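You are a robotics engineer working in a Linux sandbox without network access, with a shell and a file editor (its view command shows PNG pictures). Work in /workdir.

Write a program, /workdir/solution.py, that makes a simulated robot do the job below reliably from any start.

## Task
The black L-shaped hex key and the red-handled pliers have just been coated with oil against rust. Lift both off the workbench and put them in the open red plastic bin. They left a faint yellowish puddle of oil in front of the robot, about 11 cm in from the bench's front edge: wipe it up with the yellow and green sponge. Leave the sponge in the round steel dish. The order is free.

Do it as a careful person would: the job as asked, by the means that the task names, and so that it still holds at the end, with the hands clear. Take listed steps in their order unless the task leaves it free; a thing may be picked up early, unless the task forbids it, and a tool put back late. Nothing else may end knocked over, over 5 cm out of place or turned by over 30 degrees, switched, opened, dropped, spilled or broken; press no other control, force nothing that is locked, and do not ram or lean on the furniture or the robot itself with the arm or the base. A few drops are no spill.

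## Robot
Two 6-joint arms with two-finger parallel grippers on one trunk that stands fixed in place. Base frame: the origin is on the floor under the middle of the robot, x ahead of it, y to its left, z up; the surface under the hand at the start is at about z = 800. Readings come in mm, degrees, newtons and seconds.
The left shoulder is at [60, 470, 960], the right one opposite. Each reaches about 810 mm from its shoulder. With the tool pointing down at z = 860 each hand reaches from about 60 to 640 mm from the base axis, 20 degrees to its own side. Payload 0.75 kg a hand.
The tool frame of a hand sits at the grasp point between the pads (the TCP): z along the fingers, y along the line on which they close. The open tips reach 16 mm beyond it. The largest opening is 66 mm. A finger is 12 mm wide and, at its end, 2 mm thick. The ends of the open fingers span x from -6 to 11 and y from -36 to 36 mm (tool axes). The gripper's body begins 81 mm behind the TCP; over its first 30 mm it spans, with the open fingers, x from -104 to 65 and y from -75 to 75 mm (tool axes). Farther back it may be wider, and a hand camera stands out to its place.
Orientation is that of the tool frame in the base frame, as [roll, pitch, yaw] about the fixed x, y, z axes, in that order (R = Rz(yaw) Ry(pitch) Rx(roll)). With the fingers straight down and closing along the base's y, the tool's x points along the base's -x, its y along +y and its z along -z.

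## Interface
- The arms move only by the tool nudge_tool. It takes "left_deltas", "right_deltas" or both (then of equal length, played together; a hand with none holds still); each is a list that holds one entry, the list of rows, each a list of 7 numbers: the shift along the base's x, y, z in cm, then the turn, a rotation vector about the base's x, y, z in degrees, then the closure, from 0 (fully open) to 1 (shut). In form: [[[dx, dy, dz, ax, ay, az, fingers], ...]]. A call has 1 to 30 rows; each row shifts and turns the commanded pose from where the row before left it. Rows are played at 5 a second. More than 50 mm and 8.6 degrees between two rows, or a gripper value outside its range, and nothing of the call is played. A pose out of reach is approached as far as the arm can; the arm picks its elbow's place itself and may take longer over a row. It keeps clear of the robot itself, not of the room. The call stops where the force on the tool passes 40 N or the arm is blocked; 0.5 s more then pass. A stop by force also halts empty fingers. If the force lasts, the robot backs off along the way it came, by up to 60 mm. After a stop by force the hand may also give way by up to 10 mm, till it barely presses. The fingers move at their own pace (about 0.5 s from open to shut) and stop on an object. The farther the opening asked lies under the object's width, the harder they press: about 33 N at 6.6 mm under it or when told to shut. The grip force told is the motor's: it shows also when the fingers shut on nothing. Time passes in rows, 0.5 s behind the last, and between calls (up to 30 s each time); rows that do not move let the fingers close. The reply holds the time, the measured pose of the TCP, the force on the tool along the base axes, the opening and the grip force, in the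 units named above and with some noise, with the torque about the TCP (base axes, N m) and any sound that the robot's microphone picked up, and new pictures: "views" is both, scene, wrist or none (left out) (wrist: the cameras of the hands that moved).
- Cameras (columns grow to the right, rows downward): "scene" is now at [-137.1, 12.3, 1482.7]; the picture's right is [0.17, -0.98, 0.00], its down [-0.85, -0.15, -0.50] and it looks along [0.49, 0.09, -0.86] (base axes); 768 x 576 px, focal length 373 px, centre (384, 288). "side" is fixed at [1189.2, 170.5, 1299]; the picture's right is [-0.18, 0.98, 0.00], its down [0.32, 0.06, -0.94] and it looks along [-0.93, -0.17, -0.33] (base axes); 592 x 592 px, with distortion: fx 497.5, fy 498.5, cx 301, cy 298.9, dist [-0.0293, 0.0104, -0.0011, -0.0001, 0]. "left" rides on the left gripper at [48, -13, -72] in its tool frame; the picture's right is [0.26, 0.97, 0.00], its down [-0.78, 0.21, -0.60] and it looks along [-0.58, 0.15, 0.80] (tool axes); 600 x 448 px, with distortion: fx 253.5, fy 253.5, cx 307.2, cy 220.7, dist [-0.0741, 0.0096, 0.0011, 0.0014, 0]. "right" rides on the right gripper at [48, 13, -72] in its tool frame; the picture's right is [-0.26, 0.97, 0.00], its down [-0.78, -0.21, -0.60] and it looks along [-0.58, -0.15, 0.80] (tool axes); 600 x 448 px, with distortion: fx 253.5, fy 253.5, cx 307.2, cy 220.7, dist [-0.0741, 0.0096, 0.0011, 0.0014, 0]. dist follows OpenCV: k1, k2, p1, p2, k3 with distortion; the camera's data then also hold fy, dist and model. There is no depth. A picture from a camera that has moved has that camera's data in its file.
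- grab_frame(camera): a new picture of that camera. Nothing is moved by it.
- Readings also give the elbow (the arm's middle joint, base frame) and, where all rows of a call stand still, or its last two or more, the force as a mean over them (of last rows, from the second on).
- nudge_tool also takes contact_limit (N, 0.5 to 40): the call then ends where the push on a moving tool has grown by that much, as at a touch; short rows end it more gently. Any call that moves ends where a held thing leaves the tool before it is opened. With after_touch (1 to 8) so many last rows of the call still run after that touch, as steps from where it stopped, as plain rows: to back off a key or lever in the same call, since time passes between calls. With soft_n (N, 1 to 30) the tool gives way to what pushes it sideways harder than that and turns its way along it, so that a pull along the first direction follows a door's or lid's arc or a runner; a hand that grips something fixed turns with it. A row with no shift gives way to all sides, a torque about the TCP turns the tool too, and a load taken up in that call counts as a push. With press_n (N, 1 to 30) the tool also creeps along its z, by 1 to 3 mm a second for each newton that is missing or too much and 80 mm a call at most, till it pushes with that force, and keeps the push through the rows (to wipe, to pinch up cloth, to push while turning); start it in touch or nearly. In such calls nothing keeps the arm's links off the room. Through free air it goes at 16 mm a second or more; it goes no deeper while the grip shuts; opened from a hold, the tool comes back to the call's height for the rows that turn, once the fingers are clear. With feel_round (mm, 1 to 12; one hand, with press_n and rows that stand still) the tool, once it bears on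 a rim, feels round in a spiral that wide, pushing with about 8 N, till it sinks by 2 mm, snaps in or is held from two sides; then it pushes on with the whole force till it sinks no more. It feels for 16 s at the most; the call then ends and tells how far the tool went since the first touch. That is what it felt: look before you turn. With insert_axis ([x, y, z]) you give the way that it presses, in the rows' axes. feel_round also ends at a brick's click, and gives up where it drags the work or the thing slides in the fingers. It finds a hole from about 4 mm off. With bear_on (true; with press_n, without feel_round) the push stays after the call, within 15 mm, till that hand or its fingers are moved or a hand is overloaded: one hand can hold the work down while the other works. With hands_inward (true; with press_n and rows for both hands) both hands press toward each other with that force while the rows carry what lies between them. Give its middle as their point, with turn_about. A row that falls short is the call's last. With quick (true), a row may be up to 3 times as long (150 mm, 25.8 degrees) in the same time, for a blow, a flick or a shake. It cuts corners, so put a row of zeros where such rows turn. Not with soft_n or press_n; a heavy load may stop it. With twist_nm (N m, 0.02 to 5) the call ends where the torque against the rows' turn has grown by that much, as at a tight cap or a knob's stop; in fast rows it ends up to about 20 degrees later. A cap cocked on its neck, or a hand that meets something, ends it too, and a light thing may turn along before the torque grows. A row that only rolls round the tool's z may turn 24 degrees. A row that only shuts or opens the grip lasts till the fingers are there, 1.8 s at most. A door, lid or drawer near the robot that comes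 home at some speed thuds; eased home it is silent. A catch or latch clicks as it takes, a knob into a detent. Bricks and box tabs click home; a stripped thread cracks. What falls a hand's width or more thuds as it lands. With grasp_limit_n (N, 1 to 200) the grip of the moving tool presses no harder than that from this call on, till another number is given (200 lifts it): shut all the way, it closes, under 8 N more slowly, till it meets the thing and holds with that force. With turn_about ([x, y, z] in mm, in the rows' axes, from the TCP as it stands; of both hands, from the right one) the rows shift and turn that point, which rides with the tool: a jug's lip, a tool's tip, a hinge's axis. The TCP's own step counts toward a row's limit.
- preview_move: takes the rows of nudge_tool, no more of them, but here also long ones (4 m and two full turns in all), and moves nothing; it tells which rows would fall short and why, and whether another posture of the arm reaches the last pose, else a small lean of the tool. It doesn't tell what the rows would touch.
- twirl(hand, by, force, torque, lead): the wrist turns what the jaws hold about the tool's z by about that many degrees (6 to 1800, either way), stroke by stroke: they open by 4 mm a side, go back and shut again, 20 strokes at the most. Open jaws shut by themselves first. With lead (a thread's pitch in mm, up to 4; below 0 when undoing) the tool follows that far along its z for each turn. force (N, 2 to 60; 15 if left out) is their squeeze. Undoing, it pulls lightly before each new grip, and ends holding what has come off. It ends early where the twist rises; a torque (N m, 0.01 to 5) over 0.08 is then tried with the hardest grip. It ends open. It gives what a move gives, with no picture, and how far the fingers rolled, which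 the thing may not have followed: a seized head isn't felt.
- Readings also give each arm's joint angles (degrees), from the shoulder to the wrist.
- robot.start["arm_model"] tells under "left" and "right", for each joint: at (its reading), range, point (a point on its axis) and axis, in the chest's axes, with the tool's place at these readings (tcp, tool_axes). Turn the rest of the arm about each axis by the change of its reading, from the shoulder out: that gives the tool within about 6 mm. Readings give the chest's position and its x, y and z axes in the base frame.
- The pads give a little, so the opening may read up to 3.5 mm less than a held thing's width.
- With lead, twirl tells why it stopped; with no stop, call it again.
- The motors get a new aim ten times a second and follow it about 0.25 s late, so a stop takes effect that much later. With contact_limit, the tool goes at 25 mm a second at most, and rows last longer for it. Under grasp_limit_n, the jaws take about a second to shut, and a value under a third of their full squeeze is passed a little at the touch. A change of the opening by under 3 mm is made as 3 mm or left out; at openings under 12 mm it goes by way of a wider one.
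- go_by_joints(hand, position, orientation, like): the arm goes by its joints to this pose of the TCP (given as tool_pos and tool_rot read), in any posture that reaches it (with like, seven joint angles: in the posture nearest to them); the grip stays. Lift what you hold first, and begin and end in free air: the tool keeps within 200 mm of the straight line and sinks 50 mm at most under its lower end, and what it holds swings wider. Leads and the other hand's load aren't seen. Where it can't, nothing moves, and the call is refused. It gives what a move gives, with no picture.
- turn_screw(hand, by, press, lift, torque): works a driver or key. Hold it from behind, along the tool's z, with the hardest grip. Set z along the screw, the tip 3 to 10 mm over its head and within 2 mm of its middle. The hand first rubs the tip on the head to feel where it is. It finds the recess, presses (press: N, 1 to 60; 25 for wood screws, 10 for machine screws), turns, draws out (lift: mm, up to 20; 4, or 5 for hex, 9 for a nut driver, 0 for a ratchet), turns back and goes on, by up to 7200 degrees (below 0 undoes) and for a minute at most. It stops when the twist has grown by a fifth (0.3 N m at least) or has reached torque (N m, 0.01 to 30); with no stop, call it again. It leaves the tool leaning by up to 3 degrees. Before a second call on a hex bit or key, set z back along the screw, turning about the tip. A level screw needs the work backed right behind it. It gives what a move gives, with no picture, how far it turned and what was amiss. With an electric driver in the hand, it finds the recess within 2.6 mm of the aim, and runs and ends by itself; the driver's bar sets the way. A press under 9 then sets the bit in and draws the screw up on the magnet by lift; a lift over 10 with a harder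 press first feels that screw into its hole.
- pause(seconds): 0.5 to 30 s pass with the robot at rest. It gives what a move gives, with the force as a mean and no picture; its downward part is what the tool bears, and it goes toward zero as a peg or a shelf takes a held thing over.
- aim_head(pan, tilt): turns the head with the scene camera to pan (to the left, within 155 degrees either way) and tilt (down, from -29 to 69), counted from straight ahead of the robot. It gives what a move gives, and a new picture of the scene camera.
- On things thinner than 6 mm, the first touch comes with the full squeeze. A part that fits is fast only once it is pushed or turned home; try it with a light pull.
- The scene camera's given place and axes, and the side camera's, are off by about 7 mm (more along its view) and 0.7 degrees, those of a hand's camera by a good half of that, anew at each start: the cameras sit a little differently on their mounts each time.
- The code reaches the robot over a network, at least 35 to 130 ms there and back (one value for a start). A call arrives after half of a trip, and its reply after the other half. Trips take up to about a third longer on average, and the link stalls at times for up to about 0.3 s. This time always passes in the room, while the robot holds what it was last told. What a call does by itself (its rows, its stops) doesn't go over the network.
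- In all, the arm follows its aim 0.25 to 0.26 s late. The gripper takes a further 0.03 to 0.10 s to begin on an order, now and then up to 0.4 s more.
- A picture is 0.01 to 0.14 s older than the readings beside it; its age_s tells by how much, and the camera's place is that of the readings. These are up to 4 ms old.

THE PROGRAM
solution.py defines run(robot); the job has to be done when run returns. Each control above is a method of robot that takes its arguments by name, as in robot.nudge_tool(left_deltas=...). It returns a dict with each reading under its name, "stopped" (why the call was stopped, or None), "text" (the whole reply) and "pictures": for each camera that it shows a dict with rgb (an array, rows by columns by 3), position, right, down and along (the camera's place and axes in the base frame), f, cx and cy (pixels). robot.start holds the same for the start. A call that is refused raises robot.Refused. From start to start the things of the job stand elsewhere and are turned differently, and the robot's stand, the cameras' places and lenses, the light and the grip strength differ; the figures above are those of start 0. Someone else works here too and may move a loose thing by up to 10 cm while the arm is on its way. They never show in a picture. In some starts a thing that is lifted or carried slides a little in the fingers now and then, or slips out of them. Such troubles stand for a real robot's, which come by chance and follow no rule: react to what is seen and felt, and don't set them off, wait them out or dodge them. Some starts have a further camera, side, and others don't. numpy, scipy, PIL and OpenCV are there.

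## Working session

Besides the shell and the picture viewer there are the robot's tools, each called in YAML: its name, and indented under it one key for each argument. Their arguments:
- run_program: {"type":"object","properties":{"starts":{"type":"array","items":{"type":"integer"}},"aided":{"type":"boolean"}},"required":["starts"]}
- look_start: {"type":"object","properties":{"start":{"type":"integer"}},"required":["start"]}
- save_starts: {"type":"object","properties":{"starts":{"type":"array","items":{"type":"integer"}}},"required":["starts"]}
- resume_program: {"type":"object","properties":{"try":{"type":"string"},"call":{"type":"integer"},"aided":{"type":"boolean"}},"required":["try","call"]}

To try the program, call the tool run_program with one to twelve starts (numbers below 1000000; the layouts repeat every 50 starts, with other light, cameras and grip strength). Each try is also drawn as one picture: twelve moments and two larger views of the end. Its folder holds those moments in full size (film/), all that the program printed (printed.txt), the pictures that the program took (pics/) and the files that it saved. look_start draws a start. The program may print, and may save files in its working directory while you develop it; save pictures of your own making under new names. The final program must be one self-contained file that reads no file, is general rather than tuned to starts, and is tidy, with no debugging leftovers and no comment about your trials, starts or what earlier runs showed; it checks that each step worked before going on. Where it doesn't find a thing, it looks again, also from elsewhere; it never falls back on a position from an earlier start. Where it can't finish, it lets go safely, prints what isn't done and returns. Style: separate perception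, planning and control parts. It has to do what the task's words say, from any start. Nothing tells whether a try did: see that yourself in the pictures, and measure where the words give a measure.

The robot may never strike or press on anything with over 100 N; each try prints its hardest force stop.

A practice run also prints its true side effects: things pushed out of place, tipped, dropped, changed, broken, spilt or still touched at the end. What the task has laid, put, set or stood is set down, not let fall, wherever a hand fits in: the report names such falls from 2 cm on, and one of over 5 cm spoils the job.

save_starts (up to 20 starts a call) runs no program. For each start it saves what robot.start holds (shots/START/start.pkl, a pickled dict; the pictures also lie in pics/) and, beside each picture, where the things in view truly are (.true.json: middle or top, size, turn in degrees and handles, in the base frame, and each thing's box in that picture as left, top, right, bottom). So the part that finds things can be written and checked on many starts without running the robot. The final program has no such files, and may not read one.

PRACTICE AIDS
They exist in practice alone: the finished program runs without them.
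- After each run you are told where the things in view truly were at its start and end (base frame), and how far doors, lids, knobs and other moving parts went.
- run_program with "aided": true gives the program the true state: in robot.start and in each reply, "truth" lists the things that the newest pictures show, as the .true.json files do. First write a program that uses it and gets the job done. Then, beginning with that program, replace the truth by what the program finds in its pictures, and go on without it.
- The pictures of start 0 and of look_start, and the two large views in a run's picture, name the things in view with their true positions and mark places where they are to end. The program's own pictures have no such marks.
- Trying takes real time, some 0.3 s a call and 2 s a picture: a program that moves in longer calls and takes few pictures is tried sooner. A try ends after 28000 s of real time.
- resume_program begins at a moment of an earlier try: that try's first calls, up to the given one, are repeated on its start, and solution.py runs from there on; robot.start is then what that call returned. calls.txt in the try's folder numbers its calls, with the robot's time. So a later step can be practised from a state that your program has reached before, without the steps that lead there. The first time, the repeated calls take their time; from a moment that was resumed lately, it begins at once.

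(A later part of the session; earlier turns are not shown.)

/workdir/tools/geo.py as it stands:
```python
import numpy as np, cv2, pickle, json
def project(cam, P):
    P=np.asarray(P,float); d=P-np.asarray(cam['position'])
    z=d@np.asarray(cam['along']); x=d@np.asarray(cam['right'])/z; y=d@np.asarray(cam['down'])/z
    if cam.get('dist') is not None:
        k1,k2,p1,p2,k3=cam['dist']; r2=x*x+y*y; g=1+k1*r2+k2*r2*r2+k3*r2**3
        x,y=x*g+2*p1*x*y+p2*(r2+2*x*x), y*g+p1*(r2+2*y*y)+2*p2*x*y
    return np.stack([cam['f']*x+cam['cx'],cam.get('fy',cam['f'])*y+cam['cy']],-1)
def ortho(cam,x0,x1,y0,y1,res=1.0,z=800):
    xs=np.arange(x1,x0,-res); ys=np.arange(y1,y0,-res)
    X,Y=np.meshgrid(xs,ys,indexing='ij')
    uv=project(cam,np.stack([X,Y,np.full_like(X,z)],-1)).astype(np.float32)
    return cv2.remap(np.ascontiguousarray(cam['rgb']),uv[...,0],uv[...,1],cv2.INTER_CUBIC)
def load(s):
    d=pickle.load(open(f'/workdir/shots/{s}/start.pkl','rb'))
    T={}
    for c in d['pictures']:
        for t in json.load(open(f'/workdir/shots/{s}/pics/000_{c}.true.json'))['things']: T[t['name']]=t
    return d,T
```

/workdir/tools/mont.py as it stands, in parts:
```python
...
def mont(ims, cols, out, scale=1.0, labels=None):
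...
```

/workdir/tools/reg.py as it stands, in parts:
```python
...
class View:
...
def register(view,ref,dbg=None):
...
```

View /workdir/view/a.png

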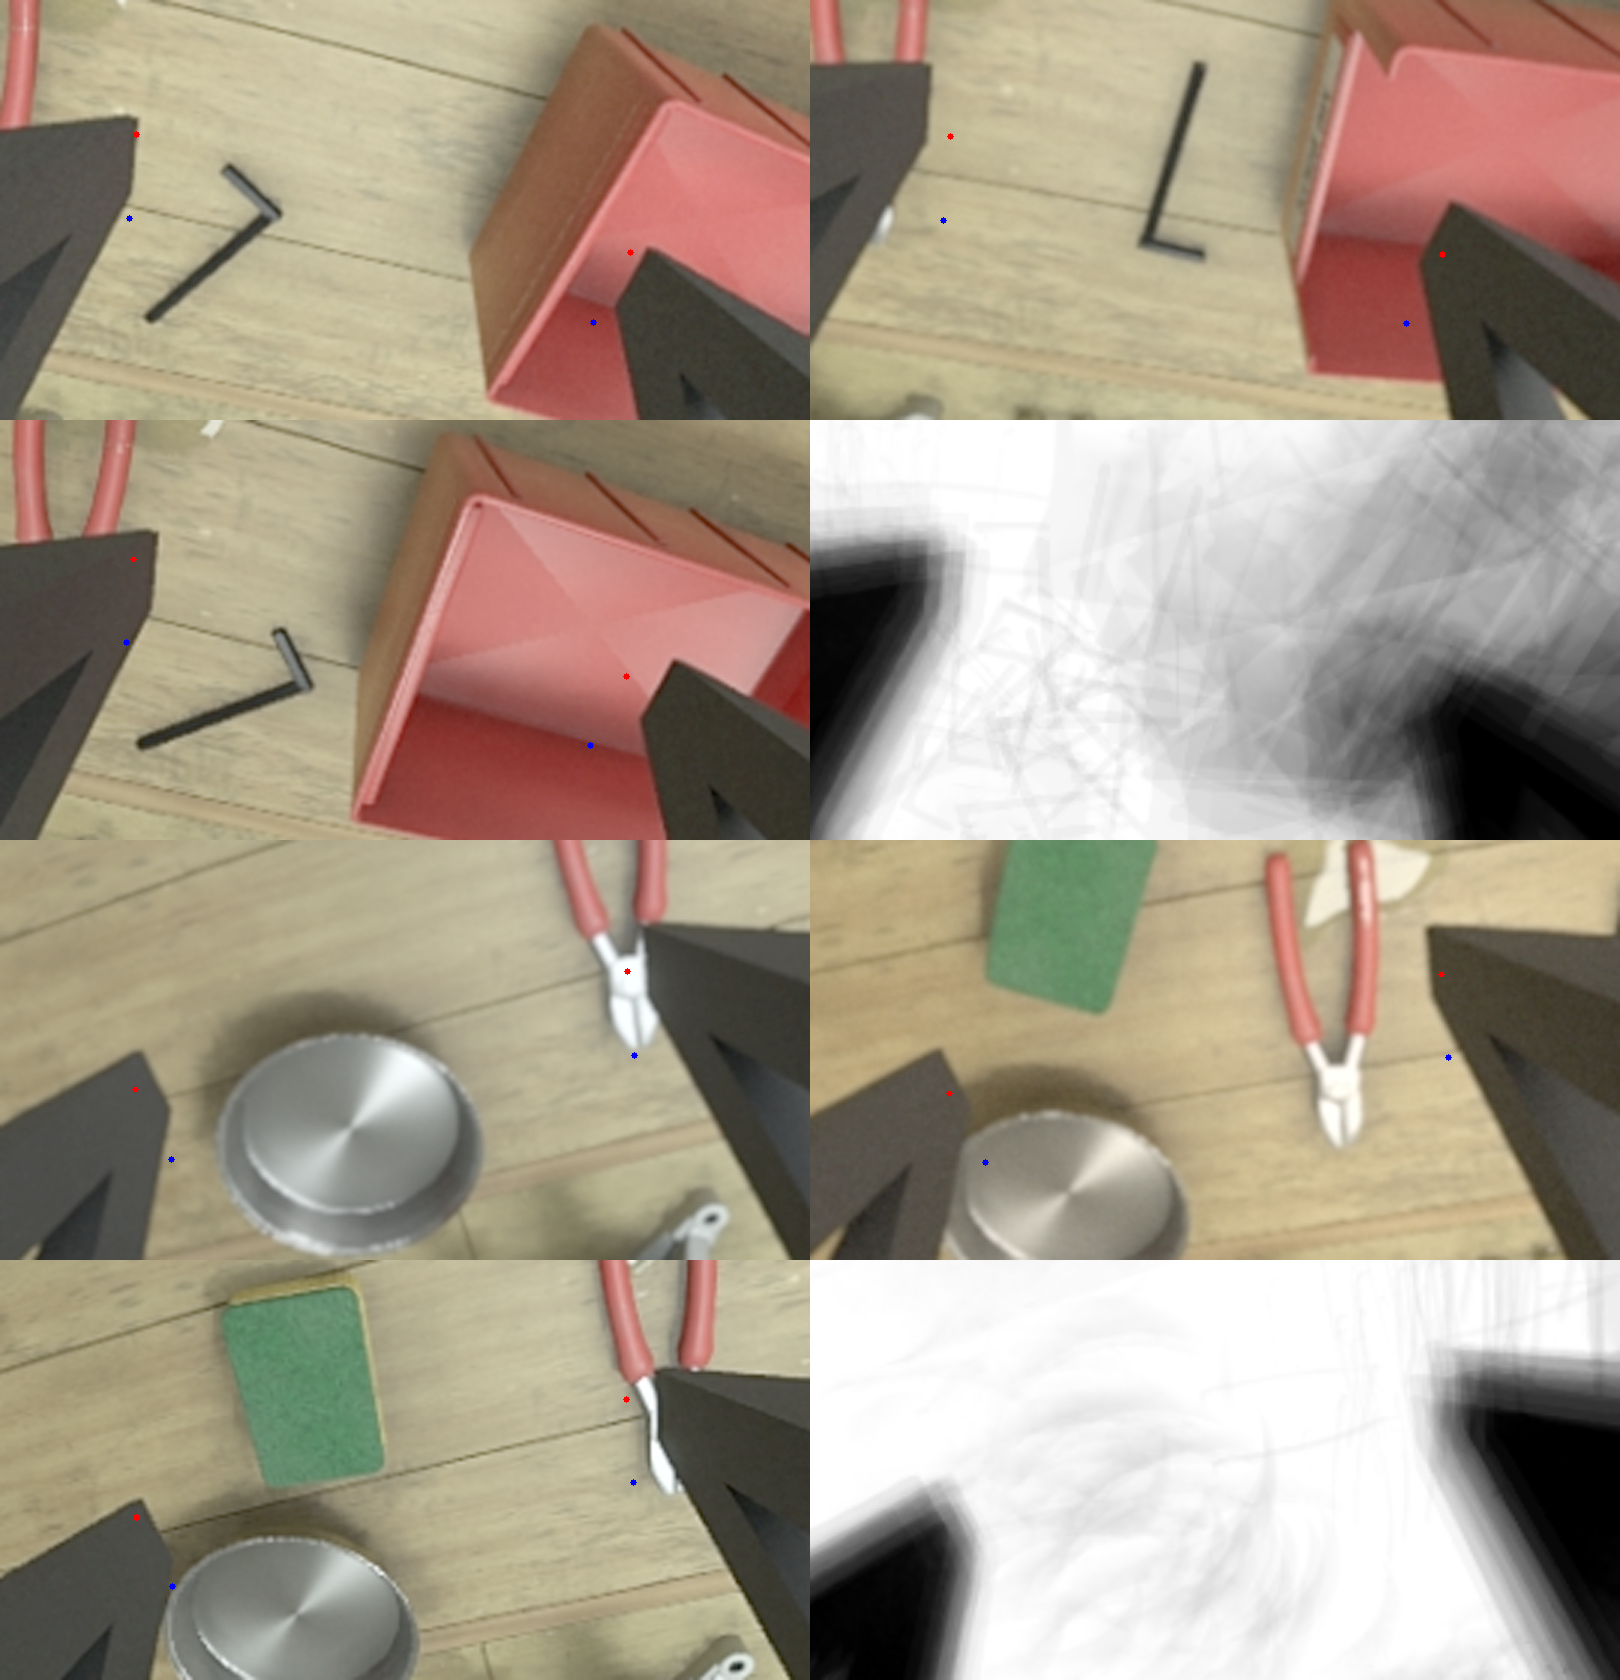

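```bash
cd /workdir; cat > tools/t_tip2.py <<'E'
import sys,pickle,time
sys.path.insert(0,'tools')
from geo import load; from reg import *; from mont import mont
from scipy.ndimage import map_coordinates
from scipy.optimize import minimize
np.set_printoptions(precision=2,suppress=True,linewidth=200)
def mount(h):
    s=1 if h=='left' else -1
    return np.array([48,-13*s,-72.4]),Rot.from_matrix(np.array([[0.26*s,0.97,0],[-0.78,0.21*s,-0.6],[-0.58,0.15*s,0.8]]).T).as_matrix()
D=[]
for h in ('left','right'):
    for s in range(30):
        d,T=load(s); v=View(d['pictures'][h])
        R=Rot.from_euler('xyz',d[h+'_tool_rot'],degrees=True).as_matrix(); p=np.array(d[h+'_tool_pos'])
        v.p,v.R=R.T@(v.p-p),R.T@v.R
        D.append((h,s,v,np.log(cv2.GaussianBlur(v.rgb.max(2).astype(np.float32),(0,0),0.8)+10)))
for h in ('left','right'):
    print(h,np.mean([v.p for hh,s,v,L in D if hh==h],0),np.std([v.p for hh,s,v,L in D if hh==h],0)); print(np.round(np.mean([v.R for hh,s,v,L in D if hh==h],0).T*1000,1))
    mp=np.mean([v.p for hh,s,v,L in D if hh==h],0); mR=Rot.from_matrix(np.mean([v.R for hh,s,v,L in D if hh==h],0)).as_matrix()
    for hh,s,v,L in D:
        if hh==h: v.p,v.R=mp,mR
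def ray(v,uv):
    K=np.array([[v.f[0],0,v.c[0]],[0,v.f[1],v.c[1]],[0,0,1]])
    n=cv2.undistortPoints(np.array([[uv]],float),K,np.array(v.dist))[0,0]; return v.R@np.r_[n,1]
v=D[0][2]
pix=np.array([[(0,131),(137,118),(132,191),(18,400)],[(810,350),(648,248),(616,304),(640,418)]])/3-0.5+[180,110]
def build(off):
    M=np.zeros((2,4,3)); p=v.p+off
    for f in range(2):
        for k in range(4):
            r=ray(v,pix[f,k])
            if k in(1,2): M[f,k]=p+r*(16-p[2])/r[2]
            elif k==3: y=33*(2*f-1); M[f,k]=p+r*(y-p[1])/r[1]
            else: M[f,k]=p+r*(11.5-p[0])/r[0]
    return M
def score(v,L,M,off,sgn):
    uv=v.project(M*[1,sgn,1],v.p+off,v.R); tot=[]
    for f in range(2):
        for k in range(3):
            a,b=uv[f,k],uv[f,k+1]; t=np.linspace(.1,.9,9)[:,None]; q=a+(b-a)*t; n=(b-a)[::-1]*[1,-1]/np.linalg.norm(b-a)*(1-2*f)*sgn*1.5
            tot.append(np.clip(map_coordinates(L,(q+n).T[::-1],order=1)-map_coordinates(L,(q-n).T[::-1],order=1),-1,1.5))
    return np.mean(tot)
off0=np.zeros(3)
for it in range(2):
    M=build(off0); print(M); offs=[];ims=[]
    for h,s,vv,L in D:
        sgn=1 if h=='left' else -1
        g=np.stack(np.meshgrid(np.arange(-9,10,1.5),np.arange(-7.5,8,1.5),np.arange(-9,10,3.)),-1).reshape(-1,3) if it==0 else [prev[len(offs)]+off0]
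        Lb=cv2.GaussianBlur(L,(0,0),2)
        o=max(g,key=lambda o:score(vv,Lb,M,o,sgn))
        for LL in (Lb,L): 
            r=minimize(lambda o:-score(vv,LL,M,o,sgn),o,method='Nelder-Mead',options=dict(initial_simplex=o+np.r_[np.zeros((1,3)),np.eye(3)],xatol=.02)); o=r.x
        offs.append(o*[1,1,1])
        if it: print(h,s,o,round(-r.fun,2),end=' | ')
    prev=np.array(offs)
    m=np.array([o*[1,1 if d[0]=='left' else -1,1] for o,d in zip(offs,D)]); print('\nmean',m[:30].mean(0),m[30:].mean(0),'sd',m.std(0))
    off0=off0-m.mean(0)
    prev=np.array([o-off0+off0*[1,1 if d[0]=='left' else -1,1] for o,d in zip(offs,D)])
E
time python3 tools/t_tip2.py
```

```text
left [ 48.28 -12.84 -72.58] [0.31 0.28 0.12]
[[ 255.9  966.7    0.1]
 [-775.6  205.4 -596.9]
 [-577.1  152.7  802.3]]
right [ 48.23  12.7  -72.8 ] [0.32 0.31 0.26]
[[-255.9  966.7   -0.3]
 [-775.6 -205.5 -596.9]
 [-577.1 -152.5  802.3]]
[[[ 11.5  -42.75  -1.13]
  [  8.47 -33.25  16.  ]
  [ -1.57 -33.12  16.  ]
  [ -3.12 -33.   -22.64]]

 [[ 11.5   45.67  -7.65]
  [  7.67  34.9   16.  ]
  [ -1.9   34.62  16.  ]
  [ -4.09  33.    -5.77]]]

mean [ 0.8   0.35 -2.18] [-0.08  0.84 -2.68] sd [2.87 2.35 3.64]
[[[ 11.5  -43.05   0.61]
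  [  9.21 -33.28  16.  ]
  [ -0.57 -33.16  16.  ]
  [ -1.97 -33.   -21.68]]

 [[ 11.5   44.51  -5.85]
  [  8.43  33.    16.  ]
  [ -0.88  32.72  16.  ]
  [ -5.13  33.    -2.47]]]
left 0 [-0.56 -0.72  2.17] 0.92 | left 1 [-5.56  2.1  -0.12] 0.71 | left 2 [4.   0.55 2.09] 0.73 | left 3 [-1.61 -1.84 -4.68] 0.95 | left 4 [-2.23 -3.21  3.13] 0.93 | left 5 [ 1.14 -3.1  -3.89] 0.86 | left 6 [-2.96  4.44  1.92] 0.71 | left 7 [ 4.99 -2.66 -0.89] 0.91 | left 8 [-1.62 -1.03  2.61] 0.86 | left 9 [ 2.64 -2.26 -2.31] 0.92 | left 10 [ 4.78 -0.47  2.16] 0.83 | left 11 [ 0.94 -1.12  3.19] 0.71 | left 12 [-0.45  1.44  0.95] 0.81 | left 13 [-4.39  0.02  1.86] 0.76 | left 14 [ 4.62  0.41 -2.27] 0.91 | left 15 [0.83 1.6  1.18] 0.73 | left 16 [ 2.87  2.16 -1.62] 0.75 | left 17 [ 0.33  3.07 -0.22] 0.82 | left 18 [ 0.75 -5.42 -0.43] 0.87 | left 19 [-2.39 -0.92  3.54] 0.85 | left 20 [-0.2   3.83  5.52] 0.66 | left 21 [ 4.03  3.03 -2.12] 0.72 | left 22 [ 1.47  1.64 -0.57] 0.73 | left 23 [-1.61 -4.66  3.57] 0.89 | left 24 [0.32 1.3  1.82] 0.76 | left 25 [-3.6  -1.25  4.68] 0.8 | left 26 [ 0.1  -0.55 -4.54] 0.87 | left 27 [ 1.09 -2.78 -0.18] 0.82 | left 28 [ 2.97  0.97 -6.65] 0.85 | left 29 [ 2.24 -2.03 -1.18] 0.79 | right 0 [-2.24 -2.07 -2.02] 0.73 | right 1 [-1.69  0.53 -4.97] 0.67 | right 2 [ 6.6   1.09 -7.14] 0.8 | right 3 [-2.89 -1.83  1.78] 0.77 | right 4 [-0.58 -2.3   1.89] 0.81 | right 5 [-2.53 -1.82 -1.03] 0.81 | right 6 [-2.06 -3.57  5.41] 0.79 | right 7 [ 0.72  3.09 -3.51] 0.78 | right 8 [-4.22  0.99  0.11] 0.88 | right 9 [-2.52 -3.55  0.96] 0.71 | right 10 [-3.98  2.12  7.64] 0.89 | right 11 [ 2.1   0.79 -3.26] 0.71 | right 12 [ 0.91 -1.75 -1.36] 0.83 | right 13 [-2.95  2.22 -1.65] 0.77 | right 14 [-1.02 -0.55 -5.92] 0.66 | right 15 [ 2.76  3.87 -1.7 ] 0.86 | right 16 [ 2.12  1.42 -0.1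 ] 0.8 | right 17 [ 4.18  0.42 -1.65] 0.96 | right 18 [-1.62  1.23 -0.27] 0.89 | right 19 [ 3.86  1.85 -0.78] 0.74 | right 20 [-3.42 -4.59  5.84] 0.62 | right 21 [ 3.43 -1.65 -6.56] 0.89 | right 22 [-2.67 -1.04  0.67] 0.74 | right 23 [ 1.47  3.07 -5.39] 0.85 | right 24 [-0.99 -2.56 -2.16] 0.87 | right 25 [-1.07  0.34  2.75] 0.9 | right 26 [-3.29 -0.17  5.06] 0.82 | right 27 [ 3.55  1.24 -1.16] 0.82 | right 28 [-0.8  -1.94  2.63] 0.75 | right 29 [-4.18 -1.65 10.17] 0.79 | 
mean [ 0.43 -0.25  0.29] [-0.43  0.23 -0.19] sd [2.82 2.29 3.55]
real	0m17.338s
user	0m16.977s
sys	0m0.404s
```

```bash
cd /workdir; cat > tools/t_shape.py <<'E'
import sys,pickle,time
sys.path.insert(0,'tools')
from geo import load; from reg import *; from mont import mont
d,T=load(0); ref=View(d['pictures']['scene'])
log=pickle.load(open('runs/003_start0/log.pkl','rb'))
pics=[(h,r['pictures'][h]) for tag,r in log for h in ('left','right') if h in r.get('pictures',{})]
def obj(v,c,yaw,z,hx,hy,res=0.25):
    xs=np.arange(-hx,hx,res); ys=np.arange(hy,-hy,-res); X,Y=np.meshgrid(xs,ys); a=np.radians(yaw)
    P=np.dstack([c[0]+X*np.cos(a)-Y*np.sin(a),c[1]+X*np.sin(a)+Y*np.cos(a),np.full_like(X,z)])
    uv=v.project(P).astype(np.float32); im=cv2.remap(v.rgb,uv[...,0],uv[...,1],cv2.INTER_CUBIC)[:,:,::-1].copy()
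    for x in range(-200,200,10):
        for y in range(-200,200,10): cv2.circle(im,(int((x+hx)/res),int((hy-y)/res)),3 if x%50==0 and y%50==0 else 1,(255,0,0),-1)
    return im
ims=[]
for k in (10,11):
    v=View(pics[k][1]); register(v,ref); ims.append(obj(v,(401,-88),0,808,110,50))
for k in (2,4):
    v=View(pics[k][1]); register(v,ref); ims.append(obj(v,(459,33),-124+90,804.5,110,50))
v=View(pics[0][1]); register(v,ref); ims.append(obj(v,(490,-250),0,842,110,100,0.5));ims.append(obj(v,(490,-250),0,802,110,100,0.5))
mont(ims,2,'view/a.png')
# bin wireframe over views
ims=[]
for s,c in ((0,'left'),(0,'side'),(5,'scene'),(14,'scene'),(1,'side'),(12,'right'),(13,'scene'),(9,'side'),(15,'scene')):
    d,T=load(s); ref=View(d['pictures']['scene']); v=View(d['pictures'][c])
    if c in('left','right'): register(v,ref)
    b=T['parts bin']; R=Rot.from_euler('z',b['yaw']-90,degrees=True).as_matrix()
    P=np.array([[x,y,z] for x in(-117.5,117.5) for y in (-75,75) for z in (0,125)])@R.T+[*b['centre'][:2],800]
    uv=v.project(P); lo=np.maximum(uv.min(0)-15,0).astype(int); sz=int((uv.max(0)-uv.min(0)).max()+30); k=560/sz
    im=cv2.warpAffine(v.rgb[:,:,::-1],np.array([[k,0,-lo[0]*k],[0,k,-lo[1]*k]]),(560,560),flags=cv2.INTER_CUBIC); im=(255*(im/255.)**0.7).astype(np.uint8)
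    q=((uv-lo)*k).astype(int)
    for i in range(8):
        for j in (1,2,4):
            if i&j==0: cv2.line(im,tuple(q[i].tolist()),tuple(q[i+j].tolist()),(255,255,0) if i<4 else (0,255,0),1)
    ims.append(im)
mont(ims,3,'view/b.png')
E
python3 tools/t_shape.py
```

```text
(no output)
```

View /workdir/view/a.png

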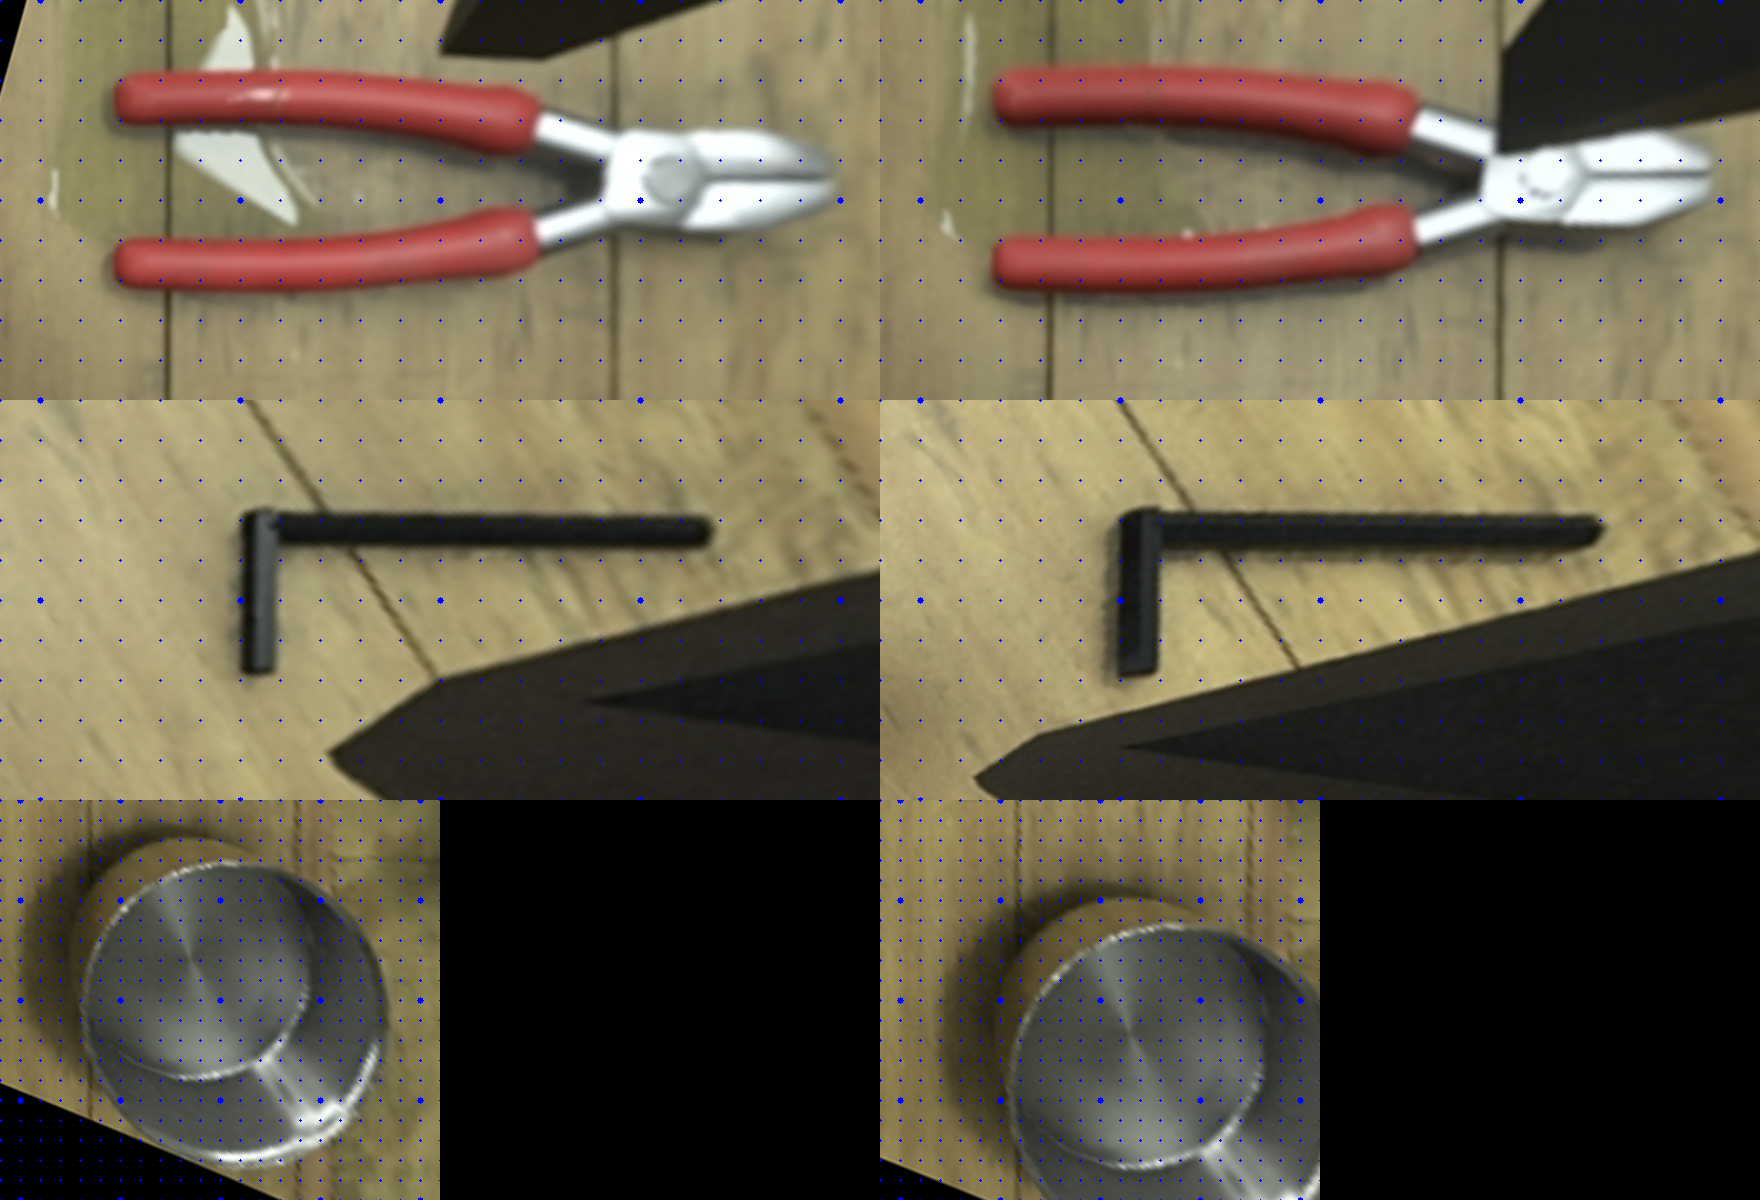

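View /workdir/view/b.png

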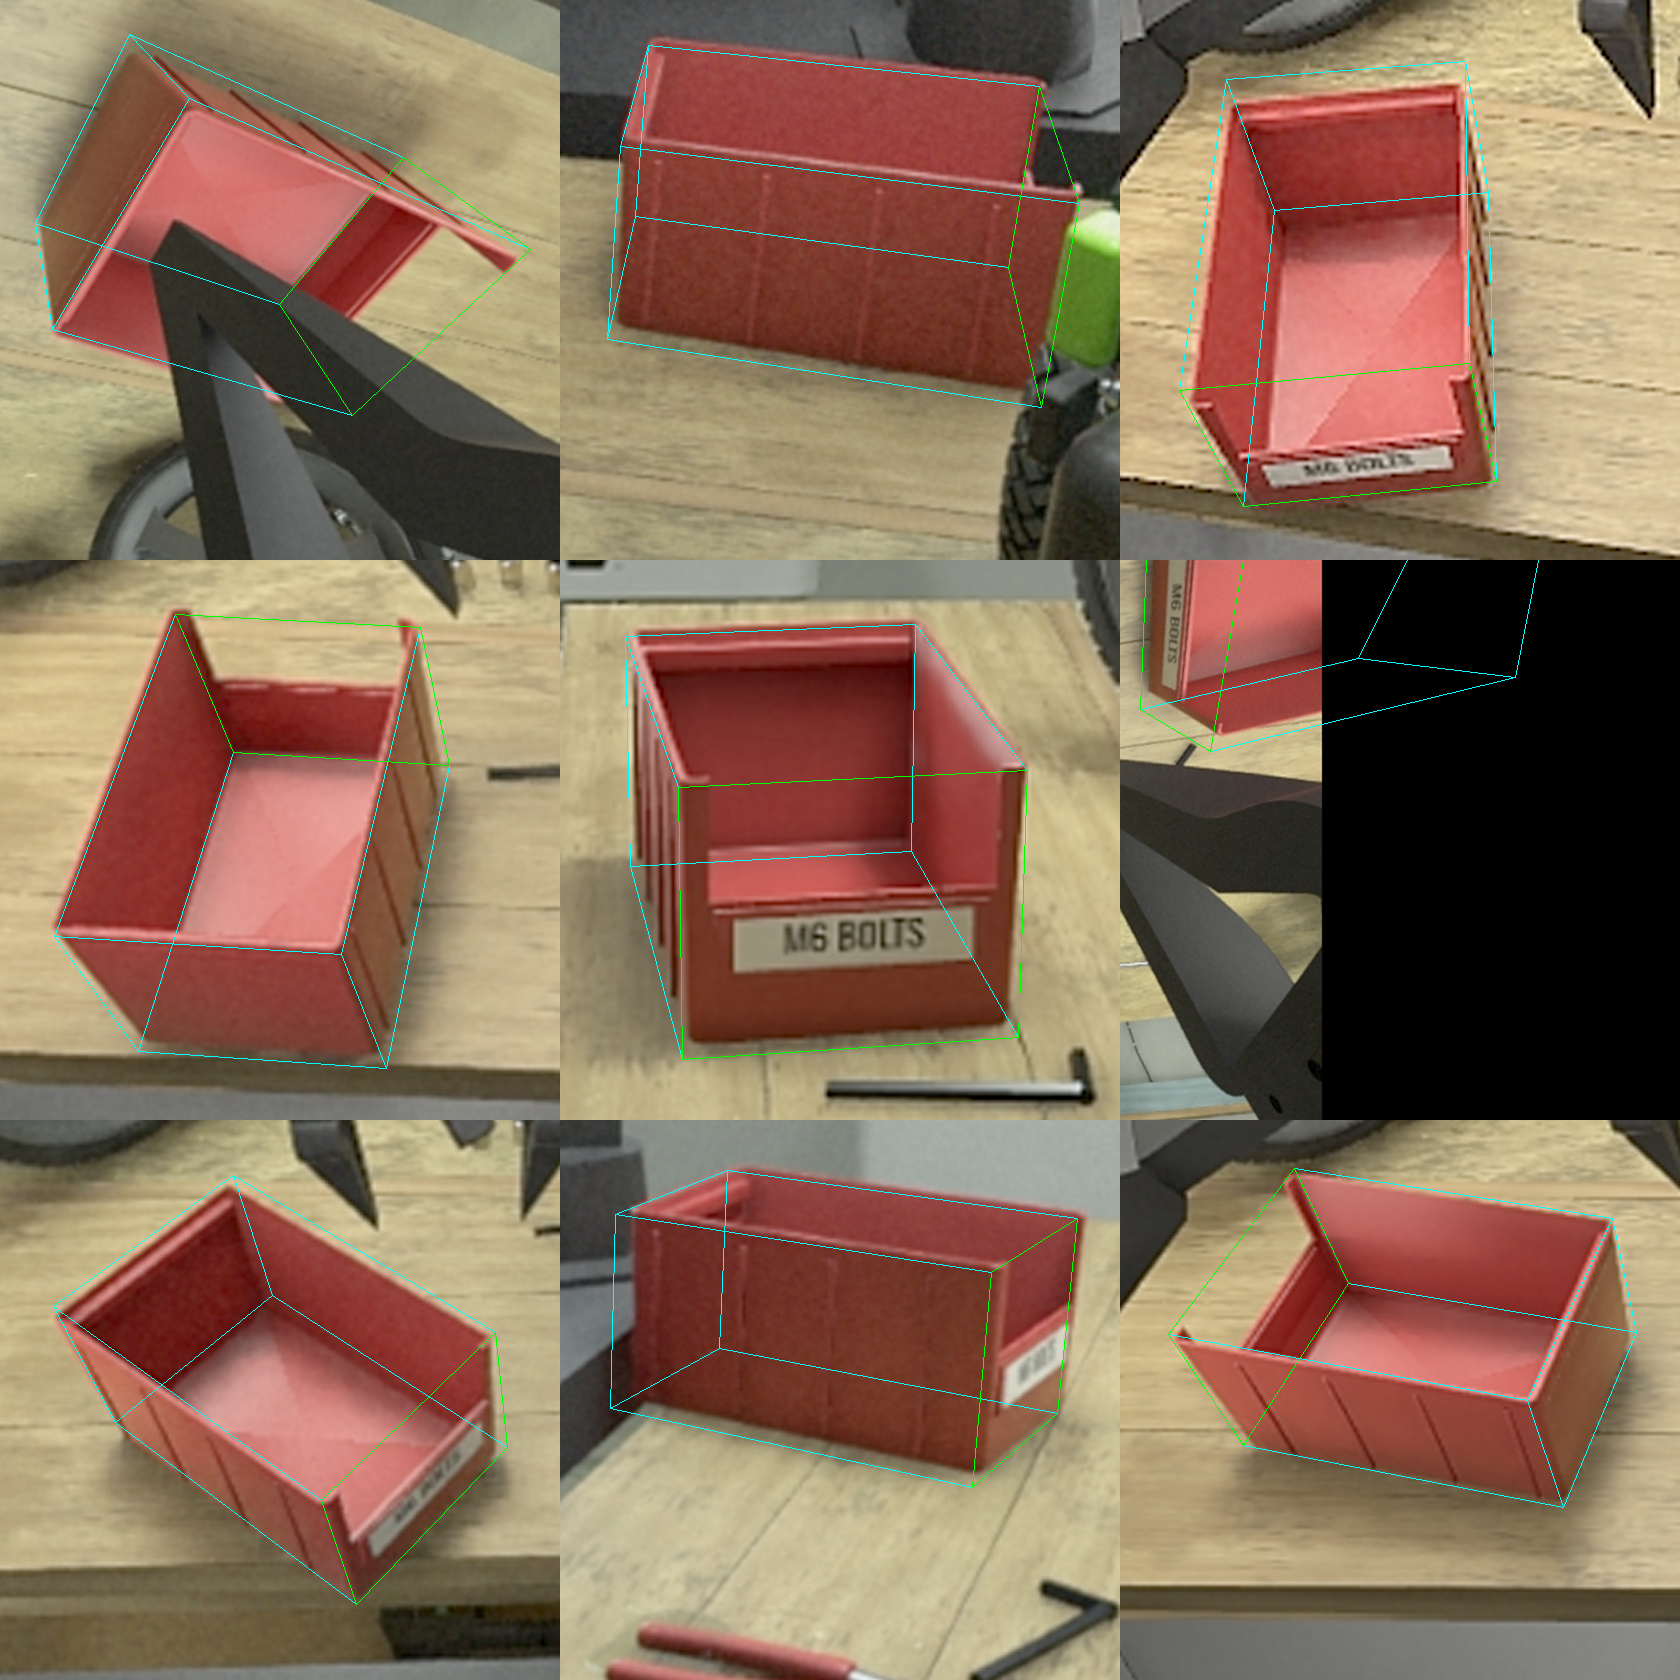

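```bash
cd /workdir; cat > solution.py <<'E'
import numpy as np, pickle
from scipy.spatial.transform import Rotation as Rot
def run(robot):
    log=[]
    def mv(h,d,rv=(0,0,0),g=0,n=None,**k):
        d=np.array(d,float); rv=np.array(rv,float)
        n=n or max(1,int(np.ceil(max(np.linalg.norm(d)/25,np.linalg.norm(rv)/6))))
        rows=[list(d/n/10)+list(rv/n)+[g]]*n
        r=robot.nudge_tool(**{h+'_deltas':[[[float(v) for v in x] for x in rows]]},**k)
        print(r[h+'_tool_pos'],r[h+'_tool_rot'],r['stopped']); log.append(r); return r
    mv('right',(-20,-200,0))
    mv('left',(-70,-170,100),(-90,0,0))
    log.append(robot.aim_head(pan=0,tilt=40))
    mv('left',(0,0,0),(0,50,0),views='scene')
    mv('left',(0,0,0),(0,-90,0),views='scene')
    mv('left',(0,0,0),g=0.85,n=3,views='scene')
    mv('left',(0,0,0),(0,-90,0),g=0.3,views='scene')
    pickle.dump(log,open('log.pkl','wb'))
E
```

```text
(no output)
```

run_program:
  starts: [0]
  aided: true

```text
start 0: the program ran to its end; ended at 19 s after 7 calls; force stops 0; side effects: sponge was laid on the spill, not wiped over it; picture: runs/004_start0/film.png
truly, at the start (base frame, mm): hex key middle [459.0, 33.0, 805.0], turned -124.0 degrees; parts bin middle [370.0, 309.0, 862.0], turned 174.0 degrees; pliers middle [401.0, -88.0, 808.0], turned 0.0 degrees; sponge middle [264.0, -176.0, 816.0]; steel parts dish middle [490.0, -250.0, 821.0], turned -90.0 degrees; new pump inlet nut middle [611.0, -107.0, 937.0], turned to -0.0 degrees (shut 0.0, open 360.0)
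truly, at the end (base frame, mm): hex key middle [459.0, 33.0, 805.0], turned -124.0 degrees; parts bin middle [370.0, 309.0, 862.0], turned 174.0 degrees; pliers middle [401.0, -88.0, 808.0], turned 0.0 degrees; sponge middle [264.0, -176.0, 816.0]; steel parts dish middle [490.0, -250.0, 821.0], turned -90.0 degrees
truly, parts that move: new pump inlet nut turns from 0 (shut) to 360 (open) degrees: -0 at the start, -0 to -0 on the way, -0 at the end
[287.8, -379.1, 1112.9] [-179.9, -0.6, 180.0] None
[203.3, -71.4, 1217.5] [-90.1, 0.4, 180.0] None
[203.4, -72.6, 1214.5] [-90.6, -49.7, -178.8] None
[202.5, -72.5, 1214.6] [-90.2, 39.4, 179.9] None
[202.7, -72.3, 1215.2] [-89.8, 40.1, -179.7] None
[201.7, -72.0, 1210.1] [92.1, 50.9, 1.0] None
```

```bash
cd /workdir; cat > tools/t_hand.py <<'E'
import sys,pickle,time
sys.path.insert(0,'tools')
from reg import *; from mont import mont
log=pickle.load(open('runs/004_start0/log.pkl','rb'))
ims=[]
for r in log[2:]:
    v=View.__new__(View); pic=r['pictures']['scene']
    v.rgb=pic['rgb']; v.p=pic['position']; v.R=np.array([pic['right'],pic['down'],pic['along']]).T; v.f=np.array([pic['f']]*2); v.c=np.array([pic['cx'],pic['cy']]); v.dist=None
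    R=Rot.from_euler('xyz',r['left_tool_rot'],degrees=True).as_matrix(); p=np.array(r['left_tool_pos'])
    c=R.T@(v.p-p); print('cam in tool',c.round())
    res=0.35; zs=np.arange(-260,40,res); us=np.arange(-120,120,res); Z,U=np.meshgrid(zs,us,indexing='ij')
    P=np.dstack([U,0*U,Z]) if abs(c[1])>abs(c[0]) else np.dstack([0*U,U,Z])
    uv=v.project(P@R.T+p).astype(np.float32); im=cv2.remap(np.ascontiguousarray(v.rgb),uv[...,0],uv[...,1],cv2.INTER_CUBIC)[:,:,::-1]; im=(255*(im/255.)**0.55).astype(np.uint8).copy()
    for u in range(-120,120,20):
        for z in range(-260,40,20): cv2.circle(im,(int((u+120)/res),int((z+260)/res)),4 if u%100==0 and z%100==0 else 2,(0,0,255),-1)
    ims.append(im)
mont([ims[1],ims[2],ims[3],ims[4]],2,'view/a.png')
E
python3 tools/t_hand.py
```

```text
cam in tool [ 320. -293.  -72.]
cam in tool [432.  51. -79.]
cam in tool [  58. -431.  -73.]
cam in tool [  53. -432.  -72.]
cam in tool [-433.  -58.  -75.]
```

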